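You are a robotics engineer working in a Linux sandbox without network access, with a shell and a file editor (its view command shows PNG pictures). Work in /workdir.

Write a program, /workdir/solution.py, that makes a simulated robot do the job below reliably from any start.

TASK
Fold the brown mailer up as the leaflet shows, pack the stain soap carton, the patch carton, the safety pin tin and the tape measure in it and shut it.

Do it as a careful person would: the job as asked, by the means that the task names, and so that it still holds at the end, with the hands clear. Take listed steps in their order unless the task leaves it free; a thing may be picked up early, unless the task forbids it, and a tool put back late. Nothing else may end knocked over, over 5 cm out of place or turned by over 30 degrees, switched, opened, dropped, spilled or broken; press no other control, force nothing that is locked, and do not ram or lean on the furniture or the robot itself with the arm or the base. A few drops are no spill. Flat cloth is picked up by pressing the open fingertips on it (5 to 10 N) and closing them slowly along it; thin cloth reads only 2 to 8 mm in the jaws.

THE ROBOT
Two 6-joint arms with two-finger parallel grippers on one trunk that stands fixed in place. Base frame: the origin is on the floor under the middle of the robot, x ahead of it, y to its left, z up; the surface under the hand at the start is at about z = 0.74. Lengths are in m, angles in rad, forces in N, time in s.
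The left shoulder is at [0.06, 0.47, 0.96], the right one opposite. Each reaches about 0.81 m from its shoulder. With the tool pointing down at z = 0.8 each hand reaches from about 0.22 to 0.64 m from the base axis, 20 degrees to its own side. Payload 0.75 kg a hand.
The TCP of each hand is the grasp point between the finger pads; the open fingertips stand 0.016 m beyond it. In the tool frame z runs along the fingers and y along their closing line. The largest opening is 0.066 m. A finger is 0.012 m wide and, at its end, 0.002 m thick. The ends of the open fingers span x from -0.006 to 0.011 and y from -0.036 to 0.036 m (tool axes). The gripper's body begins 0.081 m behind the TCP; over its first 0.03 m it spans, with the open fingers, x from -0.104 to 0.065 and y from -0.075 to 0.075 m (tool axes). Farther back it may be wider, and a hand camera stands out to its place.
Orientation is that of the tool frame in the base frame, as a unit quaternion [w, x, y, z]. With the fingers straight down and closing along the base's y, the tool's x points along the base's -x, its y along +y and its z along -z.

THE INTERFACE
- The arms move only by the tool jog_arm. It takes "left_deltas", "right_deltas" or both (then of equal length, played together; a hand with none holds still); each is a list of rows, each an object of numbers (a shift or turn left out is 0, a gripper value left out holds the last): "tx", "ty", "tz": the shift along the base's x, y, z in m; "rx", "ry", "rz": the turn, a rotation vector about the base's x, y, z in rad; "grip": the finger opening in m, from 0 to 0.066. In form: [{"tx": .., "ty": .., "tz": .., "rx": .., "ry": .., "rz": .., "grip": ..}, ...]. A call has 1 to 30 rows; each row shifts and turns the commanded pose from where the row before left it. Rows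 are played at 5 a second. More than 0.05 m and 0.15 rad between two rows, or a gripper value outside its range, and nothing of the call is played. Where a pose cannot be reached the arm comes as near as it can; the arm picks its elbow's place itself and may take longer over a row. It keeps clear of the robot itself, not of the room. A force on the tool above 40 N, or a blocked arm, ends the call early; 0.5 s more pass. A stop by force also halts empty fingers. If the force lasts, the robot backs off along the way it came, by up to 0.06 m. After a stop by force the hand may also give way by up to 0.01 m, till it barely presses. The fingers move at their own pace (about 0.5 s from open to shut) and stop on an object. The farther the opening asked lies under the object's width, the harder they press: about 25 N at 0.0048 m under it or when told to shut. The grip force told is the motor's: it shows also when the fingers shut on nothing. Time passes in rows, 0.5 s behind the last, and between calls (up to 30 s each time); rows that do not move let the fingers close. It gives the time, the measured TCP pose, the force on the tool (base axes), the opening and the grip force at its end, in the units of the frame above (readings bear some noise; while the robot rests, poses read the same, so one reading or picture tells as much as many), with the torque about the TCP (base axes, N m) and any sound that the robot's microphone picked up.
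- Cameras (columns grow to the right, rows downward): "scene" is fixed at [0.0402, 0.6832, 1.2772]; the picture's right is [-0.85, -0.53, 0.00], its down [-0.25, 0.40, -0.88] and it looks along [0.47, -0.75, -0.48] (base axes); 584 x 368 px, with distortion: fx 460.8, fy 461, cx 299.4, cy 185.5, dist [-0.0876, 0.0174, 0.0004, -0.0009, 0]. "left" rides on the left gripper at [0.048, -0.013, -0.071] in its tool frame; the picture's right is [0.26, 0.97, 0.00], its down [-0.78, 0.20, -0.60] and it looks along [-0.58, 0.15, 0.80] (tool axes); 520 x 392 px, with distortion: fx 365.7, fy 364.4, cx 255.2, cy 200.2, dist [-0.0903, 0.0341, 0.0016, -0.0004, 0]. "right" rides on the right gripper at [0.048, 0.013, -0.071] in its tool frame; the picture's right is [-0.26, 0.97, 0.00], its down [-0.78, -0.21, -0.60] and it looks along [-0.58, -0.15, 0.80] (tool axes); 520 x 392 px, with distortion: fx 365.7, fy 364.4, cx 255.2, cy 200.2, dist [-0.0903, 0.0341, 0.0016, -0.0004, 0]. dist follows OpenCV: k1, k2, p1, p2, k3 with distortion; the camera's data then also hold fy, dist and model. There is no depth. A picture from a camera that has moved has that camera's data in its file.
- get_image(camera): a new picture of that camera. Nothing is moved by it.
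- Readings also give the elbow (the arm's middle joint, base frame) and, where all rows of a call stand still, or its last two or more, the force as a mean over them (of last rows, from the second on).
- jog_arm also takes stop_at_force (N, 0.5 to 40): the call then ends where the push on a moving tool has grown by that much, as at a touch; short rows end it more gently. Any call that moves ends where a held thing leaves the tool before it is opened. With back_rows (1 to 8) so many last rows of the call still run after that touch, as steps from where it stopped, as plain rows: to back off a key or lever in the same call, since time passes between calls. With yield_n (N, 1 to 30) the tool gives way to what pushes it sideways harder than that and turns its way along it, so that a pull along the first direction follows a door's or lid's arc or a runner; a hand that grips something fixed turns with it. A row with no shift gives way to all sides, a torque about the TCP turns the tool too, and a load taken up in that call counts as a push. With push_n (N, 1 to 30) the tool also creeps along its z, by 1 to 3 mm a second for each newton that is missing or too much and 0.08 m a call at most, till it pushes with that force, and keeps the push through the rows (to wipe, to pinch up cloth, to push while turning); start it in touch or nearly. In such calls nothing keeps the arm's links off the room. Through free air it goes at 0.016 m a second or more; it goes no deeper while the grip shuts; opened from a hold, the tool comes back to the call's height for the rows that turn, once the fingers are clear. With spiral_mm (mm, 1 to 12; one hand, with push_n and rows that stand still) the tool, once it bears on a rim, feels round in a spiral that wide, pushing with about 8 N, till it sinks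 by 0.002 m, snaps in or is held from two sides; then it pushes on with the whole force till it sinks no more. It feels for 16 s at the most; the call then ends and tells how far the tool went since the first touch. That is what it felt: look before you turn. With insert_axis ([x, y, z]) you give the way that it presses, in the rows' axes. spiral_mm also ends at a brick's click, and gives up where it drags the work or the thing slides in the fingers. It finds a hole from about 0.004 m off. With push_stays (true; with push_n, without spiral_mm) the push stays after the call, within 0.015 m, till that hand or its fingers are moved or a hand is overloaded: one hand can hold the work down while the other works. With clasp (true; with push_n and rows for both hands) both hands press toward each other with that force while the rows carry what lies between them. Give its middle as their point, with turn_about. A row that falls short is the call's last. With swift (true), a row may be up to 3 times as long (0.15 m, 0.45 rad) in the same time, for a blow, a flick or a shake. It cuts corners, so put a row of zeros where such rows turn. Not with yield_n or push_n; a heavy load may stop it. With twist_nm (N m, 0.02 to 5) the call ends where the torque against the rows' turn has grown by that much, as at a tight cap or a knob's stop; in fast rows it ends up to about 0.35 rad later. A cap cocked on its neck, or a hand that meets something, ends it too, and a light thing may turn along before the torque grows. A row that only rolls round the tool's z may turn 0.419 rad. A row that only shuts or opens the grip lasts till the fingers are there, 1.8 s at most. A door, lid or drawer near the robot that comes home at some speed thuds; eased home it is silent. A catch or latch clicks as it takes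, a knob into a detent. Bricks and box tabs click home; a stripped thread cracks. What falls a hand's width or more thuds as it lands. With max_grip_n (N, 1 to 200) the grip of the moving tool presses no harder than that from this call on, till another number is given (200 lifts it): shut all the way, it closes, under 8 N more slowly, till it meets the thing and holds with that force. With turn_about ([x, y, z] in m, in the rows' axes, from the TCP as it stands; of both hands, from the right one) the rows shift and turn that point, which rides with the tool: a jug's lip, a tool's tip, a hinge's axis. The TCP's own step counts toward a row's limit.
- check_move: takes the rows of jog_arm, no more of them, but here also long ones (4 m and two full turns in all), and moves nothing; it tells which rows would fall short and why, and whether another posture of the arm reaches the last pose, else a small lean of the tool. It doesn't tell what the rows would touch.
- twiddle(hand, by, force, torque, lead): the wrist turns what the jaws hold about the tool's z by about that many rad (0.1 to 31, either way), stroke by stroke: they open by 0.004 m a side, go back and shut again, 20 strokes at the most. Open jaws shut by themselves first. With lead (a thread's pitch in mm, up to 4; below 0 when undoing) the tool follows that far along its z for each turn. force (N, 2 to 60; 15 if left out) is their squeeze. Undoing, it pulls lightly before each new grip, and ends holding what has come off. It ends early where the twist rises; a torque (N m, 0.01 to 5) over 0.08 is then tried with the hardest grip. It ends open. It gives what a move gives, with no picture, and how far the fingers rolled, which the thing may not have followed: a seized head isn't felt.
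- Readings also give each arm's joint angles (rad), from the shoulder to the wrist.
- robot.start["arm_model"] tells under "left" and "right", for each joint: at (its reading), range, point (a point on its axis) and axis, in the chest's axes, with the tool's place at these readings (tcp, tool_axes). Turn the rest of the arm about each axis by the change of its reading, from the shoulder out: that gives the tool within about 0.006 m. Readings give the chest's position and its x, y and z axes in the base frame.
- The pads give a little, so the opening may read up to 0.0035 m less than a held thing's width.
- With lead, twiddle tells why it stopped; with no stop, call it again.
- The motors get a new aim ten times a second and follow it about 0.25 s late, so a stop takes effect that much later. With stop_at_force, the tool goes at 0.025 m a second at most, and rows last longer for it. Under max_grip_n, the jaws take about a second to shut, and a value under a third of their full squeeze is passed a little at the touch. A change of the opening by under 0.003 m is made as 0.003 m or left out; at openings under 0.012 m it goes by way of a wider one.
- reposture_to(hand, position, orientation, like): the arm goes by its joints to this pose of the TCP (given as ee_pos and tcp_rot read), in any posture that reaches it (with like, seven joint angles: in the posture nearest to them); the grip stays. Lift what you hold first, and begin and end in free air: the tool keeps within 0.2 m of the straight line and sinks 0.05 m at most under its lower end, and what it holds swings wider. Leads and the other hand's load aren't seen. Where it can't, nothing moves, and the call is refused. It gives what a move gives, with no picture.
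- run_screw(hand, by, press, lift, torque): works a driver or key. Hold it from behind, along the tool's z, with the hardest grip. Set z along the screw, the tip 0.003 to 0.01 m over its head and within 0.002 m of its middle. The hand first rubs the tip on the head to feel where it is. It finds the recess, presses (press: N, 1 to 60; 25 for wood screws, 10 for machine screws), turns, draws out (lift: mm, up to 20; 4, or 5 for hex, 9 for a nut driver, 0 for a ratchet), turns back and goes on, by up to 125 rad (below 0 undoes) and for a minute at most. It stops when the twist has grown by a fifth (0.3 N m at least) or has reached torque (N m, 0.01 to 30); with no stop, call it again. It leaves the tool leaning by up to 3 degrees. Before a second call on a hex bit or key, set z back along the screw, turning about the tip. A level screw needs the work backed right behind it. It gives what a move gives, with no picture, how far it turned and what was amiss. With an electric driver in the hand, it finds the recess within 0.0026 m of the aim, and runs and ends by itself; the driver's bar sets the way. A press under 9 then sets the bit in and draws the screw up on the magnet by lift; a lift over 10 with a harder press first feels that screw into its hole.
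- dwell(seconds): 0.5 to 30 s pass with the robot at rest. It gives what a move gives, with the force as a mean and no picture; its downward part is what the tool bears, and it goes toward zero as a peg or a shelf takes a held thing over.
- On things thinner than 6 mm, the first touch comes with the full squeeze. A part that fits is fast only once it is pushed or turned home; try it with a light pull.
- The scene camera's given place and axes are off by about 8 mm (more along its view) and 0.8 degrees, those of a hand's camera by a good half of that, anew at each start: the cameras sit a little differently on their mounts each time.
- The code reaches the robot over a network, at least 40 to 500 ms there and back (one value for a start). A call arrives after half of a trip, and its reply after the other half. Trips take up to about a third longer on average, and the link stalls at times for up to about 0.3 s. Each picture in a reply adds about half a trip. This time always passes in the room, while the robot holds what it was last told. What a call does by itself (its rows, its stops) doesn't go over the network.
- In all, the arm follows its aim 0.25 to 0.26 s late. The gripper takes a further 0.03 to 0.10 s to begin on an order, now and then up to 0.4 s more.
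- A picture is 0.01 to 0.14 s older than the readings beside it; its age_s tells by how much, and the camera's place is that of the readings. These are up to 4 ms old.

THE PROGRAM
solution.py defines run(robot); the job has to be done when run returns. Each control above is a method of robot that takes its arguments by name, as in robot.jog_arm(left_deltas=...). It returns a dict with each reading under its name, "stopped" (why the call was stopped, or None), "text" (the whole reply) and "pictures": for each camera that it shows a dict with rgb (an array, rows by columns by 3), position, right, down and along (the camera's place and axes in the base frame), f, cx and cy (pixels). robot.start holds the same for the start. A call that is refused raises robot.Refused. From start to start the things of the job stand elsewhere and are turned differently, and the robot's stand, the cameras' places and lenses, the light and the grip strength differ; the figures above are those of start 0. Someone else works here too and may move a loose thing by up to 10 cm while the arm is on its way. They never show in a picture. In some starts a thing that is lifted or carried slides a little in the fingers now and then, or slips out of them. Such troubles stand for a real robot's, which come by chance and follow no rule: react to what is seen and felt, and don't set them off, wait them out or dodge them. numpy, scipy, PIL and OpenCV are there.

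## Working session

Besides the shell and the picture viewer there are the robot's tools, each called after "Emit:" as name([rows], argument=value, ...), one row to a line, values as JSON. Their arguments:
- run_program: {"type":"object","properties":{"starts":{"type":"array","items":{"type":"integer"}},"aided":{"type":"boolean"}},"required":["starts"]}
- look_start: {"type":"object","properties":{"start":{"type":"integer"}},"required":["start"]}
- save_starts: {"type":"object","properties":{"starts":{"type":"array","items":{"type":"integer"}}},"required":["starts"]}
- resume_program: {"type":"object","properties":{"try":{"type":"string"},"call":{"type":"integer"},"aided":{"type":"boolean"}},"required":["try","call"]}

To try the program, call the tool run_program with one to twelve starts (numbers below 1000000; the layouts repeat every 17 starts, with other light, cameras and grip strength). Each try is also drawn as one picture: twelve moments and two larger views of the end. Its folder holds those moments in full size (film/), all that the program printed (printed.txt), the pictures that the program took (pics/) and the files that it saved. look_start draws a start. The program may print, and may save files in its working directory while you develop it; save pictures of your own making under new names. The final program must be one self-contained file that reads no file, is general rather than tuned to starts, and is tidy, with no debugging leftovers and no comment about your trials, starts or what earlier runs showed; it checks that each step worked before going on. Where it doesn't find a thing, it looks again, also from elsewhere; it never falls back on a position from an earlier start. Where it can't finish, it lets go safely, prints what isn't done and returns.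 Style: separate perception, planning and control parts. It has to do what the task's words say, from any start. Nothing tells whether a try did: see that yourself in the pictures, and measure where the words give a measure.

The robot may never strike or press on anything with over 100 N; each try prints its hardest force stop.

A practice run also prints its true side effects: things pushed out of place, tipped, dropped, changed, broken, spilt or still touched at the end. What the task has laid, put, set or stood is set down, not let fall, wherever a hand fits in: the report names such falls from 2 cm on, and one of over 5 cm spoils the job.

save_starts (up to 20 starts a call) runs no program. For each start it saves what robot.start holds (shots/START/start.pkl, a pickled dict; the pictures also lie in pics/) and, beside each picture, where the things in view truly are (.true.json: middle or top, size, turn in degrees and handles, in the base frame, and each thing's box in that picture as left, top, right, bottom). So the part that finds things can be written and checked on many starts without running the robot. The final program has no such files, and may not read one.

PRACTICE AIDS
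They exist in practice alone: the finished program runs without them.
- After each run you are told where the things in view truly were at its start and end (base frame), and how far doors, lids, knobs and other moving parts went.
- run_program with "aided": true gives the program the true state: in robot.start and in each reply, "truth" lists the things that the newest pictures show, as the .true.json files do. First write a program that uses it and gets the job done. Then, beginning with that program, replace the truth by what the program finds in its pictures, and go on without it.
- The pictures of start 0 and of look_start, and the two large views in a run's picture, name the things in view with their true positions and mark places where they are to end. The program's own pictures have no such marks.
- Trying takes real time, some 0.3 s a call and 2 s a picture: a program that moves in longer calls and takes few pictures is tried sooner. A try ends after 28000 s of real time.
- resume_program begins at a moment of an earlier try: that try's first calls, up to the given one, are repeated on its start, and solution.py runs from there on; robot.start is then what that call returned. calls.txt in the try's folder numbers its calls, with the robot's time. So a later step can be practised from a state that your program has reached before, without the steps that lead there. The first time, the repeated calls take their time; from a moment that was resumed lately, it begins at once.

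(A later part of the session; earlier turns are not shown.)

```bash
cd /workdir && wc -l src/*.py && cat src/a_geometry.py && cat src/c_control.py
```

```text
  251 src/a_geometry.py
  423 src/b_perception.py
  215 src/c_control.py
  217 src/d_skills.py
  644 src/e_steps.py
 1750 total
"""Folds the brown mailer, packs the four goods into it and shuts it."""
import contextlib
import copy
import functools

import cv2
import numpy as np
from scipy.optimize import least_squares
from scipy.spatial.transform import Rotation

# =====================================================================================================
# Geometry: the arms and the mailer. Lengths are in mm, the mailer's angles in degrees.
# =====================================================================================================

DEG = np.pi / 180
TABLE = 740.0
BEAM_FRONT, BEAM_TOP = 180.0, 833.0
UP = np.array([0.0, 0.0, 1.0])
HANDS = ("left", "right")
SIDE = {"left": 1, "right": -1}
OTHER = {"left": "right", "right": "left"}


def sin(degrees):
    return np.sin(degrees * DEG)


def cos(degrees):
    return np.cos(degrees * DEG)


def unit(vector):
    vector = np.asarray(vector, float)
    return vector / np.linalg.norm(vector)


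def cross(a, b):
    return np.array([a[1] * b[2] - a[2] * b[1], a[2] * b[0] - a[0] * b[2], a[0] * b[1] - a[1] * b[0]])


def turn(vector):
    """The rotation matrix of a rotation vector (rad)."""
    return cv2.Rodrigues(np.asarray(vector, float))[0]


def turn_of(matrix):
    return Rotation.from_matrix(matrix).as_rotvec()


def heading(degrees):
    return np.array([cos(degrees), sin(degrees), 0.0])


def bearing(vector):
    return np.arctan2(vector[1], vector[0]) / DEG


def tool_axes(pointing, closing):
    z = unit(pointing)
    y = unit(closing - np.dot(closing, z) * z)
    return np.c_[cross(y, z), y, z]


def block(xs, ys, zs):
    return np.array([(x, y, z) for x in xs for y in ys for z in zs], float)


def distance_to(corners, point):
    """How far a point is outside a convex thing, seen from above."""
    return -cv2.pointPolygonTest(cv2.convexHull(corners[:, :2].astype("f4")), (float(point[0]), float(point[1])), True)


def depth_of_overlap(corners, others):
    """How far two convex things reach into each other, seen from above."""
    ways = np.array([heading(angle) for angle in range(0, 360, 10)])
    return ((corners @ ways.T).max(0) - (others @ ways.T).min(0)).min()


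def fingertip(opening=0.0, finger=0):
    """The end of the finger on the tool's +y (1) or -y (-1) side, or the middle between them (0)."""
    return np.array([3.2, finger * opening / 2, 16.0])


def hand_parts(opening):
    """The corners of a hand's convex parts in its tool frame: two fingers, rail, body and two cameras."""
    finger = np.vstack([block((-1.7, 8), (0, 2), (16,)), block((-26, 23), (5, 29), (-50,)), block((-17, 17), (4, 31), (-75,))])
    return [(finger + (0, opening / 2, 0)) * (1, side, 1) for side in (-1, 1)] + [
        block((-17, 17), (-75, 75), (-78, -100)), block((-35, 25), (-37, 37), (-81, -230)),
        block((-104, -35), (-22, 22), (-85, -135)), block((17, 62), (-22, 22), (-66, -86))]


class Chain:
    """Kinematics of one arm."""
    UPPER, FORE, HAND = np.array([59.55, 0.0, 300.0]), 300.0, 199.7
    RANGE = np.array([[-3.05, 3.05], [-1.81, 1.22], [0.04, 3.10], [-3.05, 3.05], [-1.83, 2.19], [-3.05, 3.05]])
    FLANGE = np.array([[0.0, 0, 1], [0, 1, 0], [-1, 0, 0]])

    def __init__(self, hand):
        self.sign = -SIDE[hand]
        self.shoulder = np.array([60.0, 470.0 * SIDE[hand], 960.0])

    def links(self, q):
        """The TCP, the tool's axes, and each joint's axis and a point on it."""
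        s = self.sign
        waist = turn([0, 0, s * q[0]])
        elbow = self.shoulder + waist @ turn([0, q[1], 0]) @ self.UPPER
        fore = waist @ turn([0, q[1] + q[2] - np.pi / 2, 0])
        wrist = elbow + self.FORE * fore[:, 0]
        rolled = fore @ turn([s * q[3], 0, 0])
        bent = rolled @ turn([0, q[4], 0])
        axes = np.array([s * UP, waist[:, 1], waist[:, 1], s * fore[:, 0], rolled[:, 1], s * bent[:, 0]])
        points = np.array([self.shoulder, self.shoulder, elbow, wrist, wrist, wrist])
        return wrist + self.HAND * bent[:, 0], bent @ turn([s * q[5], 0, 0]) @ self.FLANGE, axes, points

    def pose(self, q):
        return self.links(q)[:2]

    def joints(self, place, axes, margin=-0.06):
        """The joint angles for a pose, or None where they would keep less than a margin from their ends."""
        wrist = place - self.HAND * axes[:, 2] - self.shoulder
        upper, offset = np.linalg.norm(self.UPPER), np.arctan2(self.UPPER[0], self.UPPER[2])
        bend = (wrist @ wrist - upper ** 2 - self.FORE ** 2) / (2 * upper * self.FORE)
        if abs(bend) > 1:
            return None
        bend, waist = np.arccos(bend), np.arctan2(wrist[1], wrist[0])
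        lift = np.arctan2(np.hypot(*wrist[:2]), wrist[2])
        lift -= np.arctan2(self.FORE * np.sin(bend), upper + self.FORE * np.cos(bend))
        m = (turn([0, 0, waist]) @ turn([0, lift + bend - np.pi / 2, 0])).T @ axes @ self.FLANGE.T
        q = np.array([self.sign * waist, lift - offset, bend + offset, self.sign * np.arctan2(m[1, 0], -m[2, 0]),
                      np.arccos(np.clip(m[0, 0], -1, 1)), self.sign * np.arctan2(m[0, 1], m[0, 2])])
        low, high = self.RANGE.T
        return np.clip(q, low, high) if np.all((q > low + margin) & (q < high - margin)) else None


CARD = 3.0
WALL_U, WALL_HEIGHT = 66.5, 62.8
LID_U, TUCK_U = 129.3, 259.3
EAR_V, OUTER_V, TOP_V, INNER_V, WING_V = 100.0, 103.3, 166.3, 173.1, 92.0


def mailer_panels():
    """name: (parent, a point of the crease, the crease's axis, the outline), all in the flat blank's frame:
    u towards the lid, v to the left, w up. Parents come before their children."""
    def both(half):
        return half + [(u, -v) for u, v in half[::-1]]

    panels = {
        "base": (None, (0, 0), (0, 0), both([(-WALL_U, OUTER_V), (WALL_U, OUTER_V)])),
        "front": ("base", (-WALL_U, 0), (0, 1),
                  both([(-118.3, 0.1), (-121.5, 7.8), (-LID_U, 11), (-LID_U, EAR_V), (-WALL_U, EAR_V)])),
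        "back": ("base", (WALL_U, 0), (0, -1), both([(WALL_U, EAR_V), (LID_U, EAR_V)])),
        "lid": ("back", (LID_U, 0), (0, -1), both([(LID_U, WING_V), (TUCK_U, WING_V)])),
        "tuck": ("lid", (TUCK_U, 0), (0, -1),
                 both([(TUCK_U, 87.3), (294.8, 87.3), (304.9, 84.4), (312.6, 76.5), (315.3, 66.5)])),
    }
    ear = [(69, EAR_V), (69, 158), (71, 160.8), (111, 160.8), (124.4, 136.3), (127, EAR_V)]
    tabs = [(u, v) for a, b in ((-45, -24), (24, 45)) for u, v in ((a, 232.4), (a + 1, 234.2), (b - 1, 234.2), (b, 232.4))]
    flaps = {
        "front ear": ("front", EAR_V, [(-u, v) for u, v in ear[::-1]]),
        "back ear": ("back", EAR_V, ear),
        "outer": ("base", OUTER_V, [(-67, OUTER_V), (-67, TOP_V), (67, TOP_V), (67, OUTER_V)]),
        "top": ("{} outer", TOP_V, [(-63.3, TOP_V), (-63, INNER_V), (63, INNER_V), (63.3, TOP_V)]),
        "inner": ("{} top", INNER_V, [(-63, INNER_V), (-60.3, 232.4), *tabs, (60.3, 232.4), (63, INNER_V)]),
        "wing": ("lid", WING_V, [(131.7, WING_V), (133.1, 102.7), (141.2, 115.5), (150.9, 124.4), (161.2, 132.4),
                                 (186.6, 147), (235.3, 147), (253.7, WING_V)]),
    }
    for side, s in SIDE.items():
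        for name, (parent, crease, outline) in flaps.items():
            panels[f"{side} {name}"] = (parent.format(side), (0, s * crease), (s, 0), [(u, s * v) for u, v in outline[::s]])
    return {name: (parent, np.array([*point, CARD / 2]), np.array([*axis, 0.0]), np.array(outline, float))
            for name, (parent, point, axis, outline) in panels.items()}


PANELS = mailer_panels()
CREASES = list(PANELS)[1:]


class Mailer:
    """Where the mailer is on the table and how far each of its creases is folded."""

    def __init__(self, x, y, yaw, folds=None):
        self.origin, self.yaw = np.array([x, y, TABLE], float), float(yaw)
        self.folds = {name: 0.0 for name in CREASES} | (folds or {})

    @property
    def state(self):
        return np.r_[self.origin[:2], self.yaw, [self.folds[name] for name in CREASES]]

    @staticmethod
    def of(state):
        return Mailer(*state[:3], dict(zip(CREASES, state[3:])))

    def but(self, folds):
        return Mailer(*self.origin[:2], self.yaw, self.folds | folds)

    @property
    def axes(self):
        return turn(UP * self.yaw * DEG)

    def at(self, u, v, w=0.0):
        return self.origin + self.axes @ (u, v, w)

    def along(self, u, v, w=0.0):
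        return self.axes @ (u, v, w)

    def local(self, place):
        return (place - self.origin) @ self.axes

    def frames(self):
        """For each panel, the turn and shift that take a point of the flat blank to where it is now."""
        frames = {"base": (self.axes, self.origin)}
        for name in CREASES:
            parent, point, axis, _ = PANELS[name]
            axes, origin = frames[parent]
            folded = axes @ turn(axis * self.folds[name] * DEG)
            frames[name] = (folded, origin + axes @ point - folded @ point)
        return frames

    def on(self, panel, u, v, w=CARD / 2):
        axes, origin = self.frames()[panel]
        return origin + axes @ (u, v, w)


# Length, width and height of the goods.
GOODS = {"patch carton": (80, 46, 17), "stain soap carton": (72, 44, 19), "safety pin tin": (50, 50, 18), "tape measure": (50, 50, 17)}
BOARD = TABLE + 8


class Good:
    """One of the goods, lying flat: the middle of its underside and the heading of its length."""

    def __init__(self, name, place, yaw):
        self.name, self.place, self.yaw = name, np.asarray(place, float), yaw
        self.length, self.width, self.height = GOODS[name]
        self.is_carton = "carton" in name

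    def placed(self, points):
        return self.place + (points * (self.length / 2, self.width / 2, self.height)) @ turn(UP * self.yaw * DEG).T

    def corners(self):
        return self.placed(block((-1, 1), (-1, 1), (0, 1)) if self.is_carton else DRUM)

    def white_half(self):
        return self.placed(np.array([(-1, -1, 1), (1, -1, 1), (1, -0.08, 1), (-1, -0.08, 1)]))

    def with_paint_at(self, place):
        """The same good, shifted so that the middle of the paint on its top is at a place."""
        return Good(self.name, self.place + place - self.placed(np.array([0, 0.46 * self.is_carton, 1])), self.yaw)


DRUM = np.array([heading(angle) * (1 - 0.06 * level) + level * UP for angle in range(0, 360, 12) for level in (0, 1)])
from b_perception import *


# =====================================================================================================
# Control: soft, sagging joints are steered by a model of their give and friction.
# =====================================================================================================

OPEN = 66.0
STILL = {"tx": 0.0}
HAND_CORNERS = np.vstack(hand_parts(OPEN))
FINGER_ENDS = HAND_CORNERS[:, 2] > 0


def off_beam(points):
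    """How far points keep from the beam that the arms stand on."""
    return np.maximum(points[..., 0] - BEAM_FRONT, points[..., 2] - BEAM_TOP).min()


class Trouble(Exception):
    """A step could not be done."""


class Aim:
    """A pose for a hand: a point of its fingers (in tool axes) at a place, with the force that it is to exert."""

    def __init__(self, place, axes, tip=(0, 0, 0), grip=None, push=(0, 0, 0), pace=None, twist=None, by_joints=False, leaning=False):
        self.place, self.axes, self.tip = place - axes @ tip, axes, np.asarray(tip, float)
        self.grip, self.push = grip, np.asarray(push, float)
        self.pace, self.twist, self.by_joints, self.leaning = pace, twist, by_joints, leaning

    def drawn_back(self, distance, by_joints=True):
        """The same aim, further back along the fingers."""
        return Aim(self.place - distance * self.axes[:, 2], self.axes, grip=self.grip, by_joints=by_joints)


class Grip:
    """The hand stands still until its fingers have reached an opening or met something."""

    def __init__(self, opening):
        self.opening = opening


class Arm:
    SAG = np.array([0.0027, 0.0027, 0.0033, 0.0135, 0.0072, 0.0135])
    GIVE = np.array([0.009, 0.0042, 0.0048, 0.035, 0.013, 0.035])
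    FRICTION = np.array([0.0051, 0.0012, 0.004, 0.0022, 0.002, 0.005])
    FRICTION_PER_LOAD = np.array([0, 0.0015, 0.0008, 0.0015, 0.0015, 0])

    def __init__(self, hand, reply):
        self.hand, self.chain = hand, Chain(hand)
        self.errors = np.zeros(18)
        self.read(reply)
        self.anchor()

    def read(self, reply):
        w, x, y, z = reply[self.hand + "_tcp_rot"]
        self.q = np.array(reply[self.hand + "_joint angles"])[[0, 1, 3, 4, 5, 6]]
        solved = self.chain.joints(1000 * np.array(reply[self.hand + "_ee_pos"]), Rotation.from_quat([x, y, z, w]).as_matrix())
        if solved is not None and np.abs(solved - self.q).max() < 0.01:
            self.q = (self.q + solved) / 2
        self.force = np.array(reply.get(self.hand + "_mean force", reply[self.hand + "_wrist_force"]))
        self.moment = np.array(reply[self.hand + "_moment"])
        self.opening, self.squeeze = 1000 * reply[self.hand + "_opening"], reply[self.hand + "_grasp_force"]

    def anchor(self):
        """Starts afresh from the measured pose, as the robot does after a stop."""
        self.slip, self.goal, self.push, self.settled = np.zeros(6), self.q.copy(), np.zeros(3), 0
        self.command = self.chain.pose(self.servo(self.q))

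    def load(self, q):
        """The joint torques (N m) from the arm's weight."""
        _, tool, axes, points = self.chain.links(q)
        shoulder, elbow, wrist = points[0], points[2], points[3]
        masses = ((0.79, shoulder + 0.69 * (elbow - shoulder), 2), (0.32, elbow + 0.35 * (wrist - elbow), 3),
                  (0.41, elbow + 0.84 * (wrist - elbow), 4), (0.12, wrist + 46 * tool[:, 2], 5),
                  (0.6, wrist + 110 * tool[:, 2] - 15 * tool[:, 0], 6))
        moments = np.zeros((6, 3))
        for mass, centre, joints in masses:
            moments[:joints, :2] += 9.81 * mass * (centre - points[:joints])[:, 1::-1] * (-1, 1)
        return (moments * axes).sum(1) / 1000

    def servo(self, q, push=np.zeros(3), tip=np.zeros(3)):
        """The joint angles to ask for, so that the arm stands at q and pushes with a point of its fingers."""
        place, tool, axes, points = self.chain.links(q)
        load, effort = self.load(q), (np.cross(place + tool @ tip - points, push) * axes).sum(1) / 1000
        friction = self.slip * (self.FRICTION + self.FRICTION_PER_LOAD * np.abs(load - effort))
        return q - self.SAG * load + self.GIVE * effort + friction

    def pose(self, q=None, errors=None):
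        """The true pose of the TCP. errors: joint offsets, shift and turn of the arm's foot, and the joints' flex."""
        q, errors = self.q if q is None else q, self.errors if errors is None else errors
        place, axes = self.chain.pose(q + errors[:6] + errors[12:18] * self.load(q))
        foot = turn(errors[9:12])
        return self.chain.shoulder + errors[6:9] + foot @ (place - self.chain.shoulder), foot @ axes

    def where(self, tip):
        place, axes = self.pose()
        return place + axes @ tip

    def readings_for(self, place, axes):
        foot = turn(self.errors[9:12])
        q = self.chain.joints(self.chain.shoulder + (place - self.errors[6:9] - self.chain.shoulder) @ foot, foot.T @ axes)
        if q is None:
            raise Trouble(f"the {self.hand} hand cannot reach {np.round(place)}")
        q = q - self.errors[:6]
        return q - self.errors[12:18] * self.load(q)

    def stretch(self, aim):
        """How far the wrist is from the shoulder at an aim."""
        return np.linalg.norm(aim.place - Chain.HAND * aim.axes[:, 2] - self.chain.shoulder)

    def pinches(self):
        """Whether the fingers are shut on card."""
        return 0.8 < self.opening < 12

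    def reaches(self, aim):
        return self.stretch(aim) < 590 and self.chain.joints(aim.place, aim.axes, 0.02) is not None

    def arched(self, first, last):
        """The way by joints as a function of its share, with the shoulder lifted in the middle just so far
        that neither the hand nor its fingertips sag, and that it doesn't brush the beam."""
        def corners(q):
            place, axes = self.chain.pose(q)
            return place + HAND_CORNERS @ axes.T

        def way(share):
            return first + share * (last - first) - (0, lift * np.sin(np.pi * share), 0, 0, 0, 0)

        def clearances(postures):
            points = np.array([corners(q) for q in postures])
            return np.array([points[..., 2].min(), points[:, FINGER_ENDS, 2].min(), min(off_beam(points), 40)])
        least = clearances([first, last]) - 5
        for lift in np.arange(0, 0.31, 0.05):
            if np.all(clearances(map(way, np.arange(0.15, 0.9, 0.1))) > least):
                break
        return way

    def steps(self, aim, pace, twist):
        """How many rows it takes to reach an aim, at pace mm and twist rad a row at most."""
        if isinstance(aim, Grip):
            return 1
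        place, axes = self.pose(self.goal)
        joints = np.abs(self.readings_for(aim.place, aim.axes) - self.goal).max() if aim.by_joints else 0
        count = max(np.linalg.norm(aim.place - place) / (aim.pace or pace), np.linalg.norm(aim.push - self.push) / 6,
                    max(np.linalg.norm(turn_of(aim.axes @ axes.T)), joints) / (aim.twist or twist), 1)
        return int(np.ceil(count - 0.02))

    def rows(self, aim, count):
        """The rows of jog_arm that lead to an aim."""
        if isinstance(aim, Grip):
            return self.rows_to(*self.command, aim.opening) + [STILL] * (count - 1)
        first, last, push, rows = self.goal, self.readings_for(aim.place, aim.axes), self.push, []
        place, axes = self.pose(first)
        shift, swing = aim.place - place, turn_of(aim.axes @ axes.T)
        way = self.arched(first, last) if aim.by_joints else lambda share: self.readings_for(place + share * shift, turn(share * swing) @ axes)
        for share in np.arange(1, count + 1) / count:
            q = way(share)
            if not aim.leaning:
                self.slip = np.clip(self.slip + (q - self.goal) / 0.002, -1, 1)
            self.goal, self.push = q, push + share * (aim.push - push)
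            rows += self.rows_to(*self.chain.pose(self.servo(q, self.push, aim.tip)), aim.grip)
        return rows

    def rows_to(self, place, axes, grip):
        step = np.r_[(place - self.command[0]) / 1000, turn_of(axes @ self.command[1].T)]
        count = int(max(np.linalg.norm(step[:3]) / 0.0495, np.linalg.norm(step[3:]) / 0.149)) + 1
        row = dict(zip(("tx", "ty", "tz", "rx", "ry", "rz"), (step / count).round(8).tolist()))
        if grip is not None:
            row["grip"] = float(grip) / 1000
        self.command = place, axes
        return [row] * count

    def settle(self):
        """In free air the readings tell where the robot's commanded pose really is, and the next move starts from them."""
        self.goal, self.settled = self.q.copy(), self.settled + 1
        gain = max(1 / self.settled, 0.15)
        (place, axes), (seen_place, seen_axes) = self.command, self.chain.pose(self.servo(self.q))
        self.command = place + gain * (seen_place - place), axes @ turn(gain * turn_of(axes.T @ seen_axes))


class Hands:
    def __init__(self, robot):
        self.robot = robot
        self.arms = {hand: Arm(hand, robot.start) for hand in HANDS}

    def __getitem__(self, hand):
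        return self.arms[hand]

    def plan(self, aims, pace, twist):
        """The rows for each hand. If any aim is out of reach, the arms' state stays as it was."""
        arms = {hand: copy.copy(self.arms[hand]) for hand in aims}
        rows = {hand: [row for aim in aims[hand] for row in arm.rows(aim, arm.steps(aim, pace, twist))] for hand, arm in arms.items()}
        for hand, arm in arms.items():
            vars(self.arms[hand]).update(vars(arm))
        return rows

    def move(self, aims, pace=45, twist=0.14, wait=0.0, free=(), **options):
        """Leads each hand in aims through its list. free names the hands that end in free air. Gives the
        text of the replies."""
        rows = self.plan(aims, pace, twist)
        length = max(map(len, rows.values())) + max(round(5 * wait), bool(free))
        rows = {hand: some + [STILL] * (length - len(some)) for hand, some in rows.items()}
        heard = ""
        for first in range(0, length, 30):
            reply = self.robot.jog_arm(**{hand + "_deltas": some[first:first + 30] for hand, some in rows.items()}, **options)
            heard += reply["text"]
            for arm in self.arms.values():
                arm.read(reply)
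            if reply["stopped"]:
                for arm in self.arms.values():
                    arm.anchor()
                raise Trouble(reply["stopped"])
        for hand in free:
            self.arms[hand].settle()
        return heard
```

```bash
cd /workdir && cat src/d_skills.py
```

```text
from c_control import *


# =====================================================================================================
# Planning, first part: skills that are told in the mailer's frame.
# =====================================================================================================

# Camera place (x, y, height), the spot on the blank that it looks at (u, v), and the heading of the picture's down.
CALIBRATION_VIEWS = {
    "left": [(340, 70, 240, 20, 60, 0), (310, 180, 170, 20, 0, -90), (280, 350, 300, 40, -60, -105), (330, 100, 230, 100, 60, -135),
             (240, 100, 290, 80, -20, -150), (430, 140, 220, 40, 60, -120), (510, 80, 210, 180, -120, -120),
             (290, 310, 190, 140, 40, 60), (270, 40, 210, 20, -100, 0), (510, 230, 320, 160, 100, 90), (460, 30, 230, 40, 100, 105)],
    "right": [(390, -210, 260, 180, -80, -15), (330, -360, 210, 120, -100, 105), (260, -340, 260, 140, 0, 120),
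              (260, -370, 230, 100, 0, 75), (270, -550, 190, 120, 20, -60), (280, -310, 270, 20, 80, -90),
              (510, -210, 320, 180, 80, -90), (500, -240, 240, 40, 80, -105), (470, -540, 180, 60, 100, -180),
              (270, -550, 280, 0, -40, -150), (280, -490, 350, 140, 40, -165)],
}


class Skills:
    def __init__(self, robot):
        self.hands = Hands(robot)
        self.eyes = Eyes(robot, self.hands.arms)
        self.mailer, self.doubts, self.holds = Mailer(310, -170, 0), np.ones(3 + len(CREASES)), {}
        self.at_work = ()

    def move(self, aims, **options):
        return self.hands.move(aims, **options)

    # ----- looking

    @staticmethod
    def viewpoint(hand, place, target, down=None):
        """The aim that puts a hand's camera at a place, looking at a target."""
        offset, slant = camera_mount(hand)
        axes = tool_axes(target - place, heading(bearing(target - place) if down is None else down)) @ slant.T
        return Aim(place - axes @ offset, axes, grip=OPEN, by_joints=True)

    def park(self, hand, away=400):
        return self.viewpoint(hand, self.mailer.origin + (-40, SIDE[hand] * away, 300), self.mailer.at(20, SIDE[hand] * 40, 20))

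    def calibrate(self):
        """Finds the flat blank, and learns from many pictures of it where the arms and cameras really are."""
        views = [self.eyes.view(camera, (10, 1 if camera == "scene" else 3)) for camera in CAMERAS]
        self.mailer = search_table(views, Mailer(310, -170, 0), 210, 45)
        sightings = {hand: [] for hand in HANDS}
        for pair in zip(*CALIBRATION_VIEWS.values()):
            aims = {hand: self.viewpoint(hand, np.array([x, y, TABLE + z]), self.mailer.at(u, v), down)
                    for hand, (x, y, z, u, v, down) in zip(HANDS, pair)}
            aims = {hand: [aim] for hand, aim in aims.items() if self.hands[hand].reaches(aim)}
            if aims:
                self.move(aims, free=aims)
            for hand in aims:
                sightings[hand].append(self.eyes.sighting(hand, self.mailer))
        self.move({hand: [self.park(hand)] for hand in HANDS}, free=HANDS)
        blank = self.eyes.calibrate(sightings, self.mailer)
        if blank is None:
            raise Trouble("the flat mailer was not seen often enough")
        self.mailer = blank
        if self.look() < 0.7 or np.abs(self.mailer.state[:3] - blank.state[:3]).max() > 5:
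            raise Trouble("the mailer did not stay where it was measured")

    def expect(self, folds, doubt=8):
        self.mailer = self.mailer.but(folds)
        for name in folds:
            self.doubts[3 + CREASES.index(name)] = doubt

    def look(self, drift=3, lost=False):
        """Brings the mailer's state up to date, and gives the share of its outline that agrees. It may have drifted
        by some mm, or somebody may have moved it, but the creases that are being worked on must be about as expected."""
        views = [self.eyes.view(camera, (2.5, 0.8) if camera in self.holds else (1.5, 0.2) if camera == "scene" else (0.7, 0.2)) for camera in CAMERAS]
        doubts = np.hypot(self.doubts, np.r_[drift, drift, drift / 2, np.full(len(CREASES), 1.0)])
        expected = self.mailer.folds
        self.mailer, self.doubts, (_, share) = track_mailer(views, self.mailer, doubts, self.at_work, lost)
        for name in () if lost else self.at_work:
            self.check(name, expected[name] - 25, expected[name] + 25)
        return share

    def check(self, crease, least, most=180):
        if not least <= self.mailer.folds[crease] <= most:
            raise Trouble(f"the crease of the {crease} part stands at {self.mailer.folds[crease]:.0f} degrees")

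    def check_pinch(self, hand):
        if not self.hands[hand].pinches():
            raise Trouble(f"the {hand} fingers do not hold the card")

    def approach(self, hand, way):
        """Goes a way that ends short of the mailer, and again if a look from there shows the mailer elsewhere."""
        for _ in range(3):
            aims = way()
            self.move({hand: aims}, free=[hand])
            self.look()
            if np.linalg.norm(way()[-1].place - aims[-1].place) < 12:
                return

    # ----- poses

    def tool(self, lean, toward, closing=None):
        """Tool axes that point down, leaning toward a heading in the mailer's frame."""
        yaw = self.mailer.yaw
        closing = toward + 90 if closing is None else closing
        return tool_axes(sin(lean) * heading(yaw + toward) - cos(lean) * UP, heading(yaw + closing))

    def in_reach(self, hand, aims):
        """The first of the aims at which the arm is not stretched out, or else the last."""
        for aim in aims:
            if self.hands[hand].stretch(aim) < 582 and self.hands[hand].reaches(aim):
                break
        return aim

    def rise(self, hand, height, grip=None):
        """The aim straight above the hand, with its fingertips at a height over the table."""
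        place, axes = self.hands[hand].pose(self.hands[hand].goal)
        place = place + axes @ fingertip()
        return Aim(np.r_[place[:2], max(place[2], TABLE + height)], axes, fingertip(), grip)

    def over(self, hand, u, v, w):
        return Aim(self.mailer.at(u, v, w), self.tool(0, 0), fingertip(), by_joints=True)

    # ----- holding the mailer down

    def hold_way(self, hand, u, v, toward, lean=0, opening=50, over=60, closing=None, w=CARD):
        """The way to a spot just over the place where two fingertips are to hold the mailer down."""
        place = self.mailer.at(u, v, w)
        axes = self.in_reach(hand, (Aim(place, self.tool(more, toward, closing), fingertip()) for more in range(lean + 1, 60, 2))).axes
        self.holds[hand] = place, axes
        return [Aim(place - over / -axes[2, 2] * axes[:, 2], axes, fingertip(), opening, by_joints=True),
                Aim(place + 14 * UP, axes, fingertip(), pace=30)]

    def pressing(self, hand, force=15, push=np.zeros(3), pace=8):
        place, axes = self.holds[hand]
        return Aim(place, axes, fingertip(), push=push - force * UP, pace=pace)

    def press_way(self, hand, force=18):
        return [self.pressing(hand, 0), self.pressing(hand, force)]

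    def hold(self, hand, *where, force=18, **how):
        if hand not in self.holds:
            self.move({hand: self.hold_way(hand, *where, **how) + self.press_way(hand, force)})

    def unhold_way(self, hand, height=60):
        if hand not in self.holds:
            return []
        place, axes = self.holds.pop(hand)
        return [Aim(place + 10 * UP, axes, fingertip(), pace=10), Aim(place - height / -axes[2, 2] * axes[:, 2], axes, fingertip())]

    def let_go(self):
        """From wherever they are, the hands open, draw back along their fingers, rise and park."""
        self.holds.clear()
        for hand, arm in self.hands.arms.items():
            place, axes = arm.pose()
            loose = Aim(place + 8 * UP, axes, pace=8)
            for way in (lambda: [Grip(min(arm.opening + 14, OPEN)), loose], lambda: [loose.drawn_back(70 * (place[2] < TABLE + 200), False)],
                        lambda: [self.rise(hand, 200)], lambda: [self.park(hand)]):
                with contextlib.suppress(Trouble):
                    self.move({hand: way()}, free=[hand], max_grip_n=200)

    def drag(self, u, v, x, y, yaw):
        """The right fingertips press on the mailer and slide it towards a new place."""
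        self.move({"right": self.hold_way("right", u, v, 45, opening=OPEN, closing=90) + self.press_way("right", 8)})
        (place, axes), start = self.holds["right"], self.mailer
        self.mailer = Mailer(x, y, yaw, start.folds)
        self.holds["right"] = self.mailer.at(u, v, CARD), self.mailer.axes @ start.axes.T @ axes
        self.move({"right": [self.pressing("right", 8, 4 * unit(self.holds["right"][0] - place), 15), self.pressing("right", 8)]})
        self.move({"right": self.unhold_way("right", 100)}, free=["right"])
        self.look(25)

    # ----- getting a flat flap off the table

    def pry_aim(self, panel, edge, side, span, finger, tilt, opening, grip=None, up=0, force=0, heel=None, **how):
        out = self.mailer.along(0, side)
        heel = self.mailer.on(panel, *edge, CARD) - span * out if heel is None else heel
        axes = turn(cross(out, UP) * tilt * DEG) @ tool_axes(-UP, finger * out)
        return Aim(heel + up * UP, axes, fingertip(opening, -finger), grip, -force * UP, **how)

    def pry(self, panel, edge, span):
        """Gets a flat side flap off the table. Its crease keeps it there afterwards."""
        dip, gap = 0.0, 3.0
        for _ in range(5):
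            if self.mailer.folds[panel] > 11:
                return
            step, hover = self.pry_once(panel, edge, span, gap, dip)
            if step < CARD / 2:
                gap += 2.5
            else:
                dip += 0.5 if hover > 0.5 else -0.5
        self.check(panel, 11)

    def pry_once(self, panel, edge, span, gap, dip, angle=45, force=14):
        """One right fingertip (the heel) presses at the flap's crease, the other (the toe) feels for the table and
        squeezes the flap's edge, and the hand tilts. Gives the step down to the table and the toe's height over it."""
        arm, side, wide = self.hands["right"], np.sign(edge[1]), min(span + gap, OPEN)
        span, heel = wide - gap, None

        def aim(*where, **how):
            return self.pry_aim(panel, edge, side, span, side, *where, heel=heel, **how)

        self.expect({panel: 0}, 2)
        self.approach("right", lambda: [aim(1, wide, wide, 75, by_joints=True)])
        self.move({"right": [aim(1, wide, up=10, pace=30), aim(1, wide, pace=6), aim(1, wide, force=force)]}, max_grip_n=8)
        heel = arm.where(fingertip(wide, -side))
        self.move({"right": [Aim(heel + self.mailer.along(0, side * wide, -CARD), aim(-6, wide).axes, fingertip(wide, side),
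                                 push=-force * UP, twist=0.06, leaning=True)]})
        table = arm.where(fingertip(wide, side))[2]
        step = heel[2] - table
        level = -dip - step / wide / DEG
        self.move({"right": [aim(level, wide, force=force, twist=0.04, leaning=True), aim(level, wide, force=force, leaning=True),
                             aim(level, span - 1, span - 16, force=force, leaning=True)]}, wait=0.8)
        caught = arm.opening
        heel, hover = arm.where(fingertip(caught, -side)), arm.where(fingertip(caught, side))[2] - table
        self.move({"right": [aim(2, caught, force=force, twist=0.04, leaning=True), aim(angle, caught, force=force, twist=0.11)]}, wait=0.2)
        held = arm.opening > span - 12
        self.move({"right": [aim(0.6 * angle, caught, force=3), aim(0.6 * angle, OPEN, OPEN, 1), Grip(OPEN)]})
        self.move({"right": [aim(0.6 * angle, OPEN, up=8), aim(0.6 * angle, OPEN, up=60)]}, free=["right"], max_grip_n=200)
        self.expect({panel: 0.55 * (angle - 9.5) * held})
        self.look(5)
        return step, hover
```

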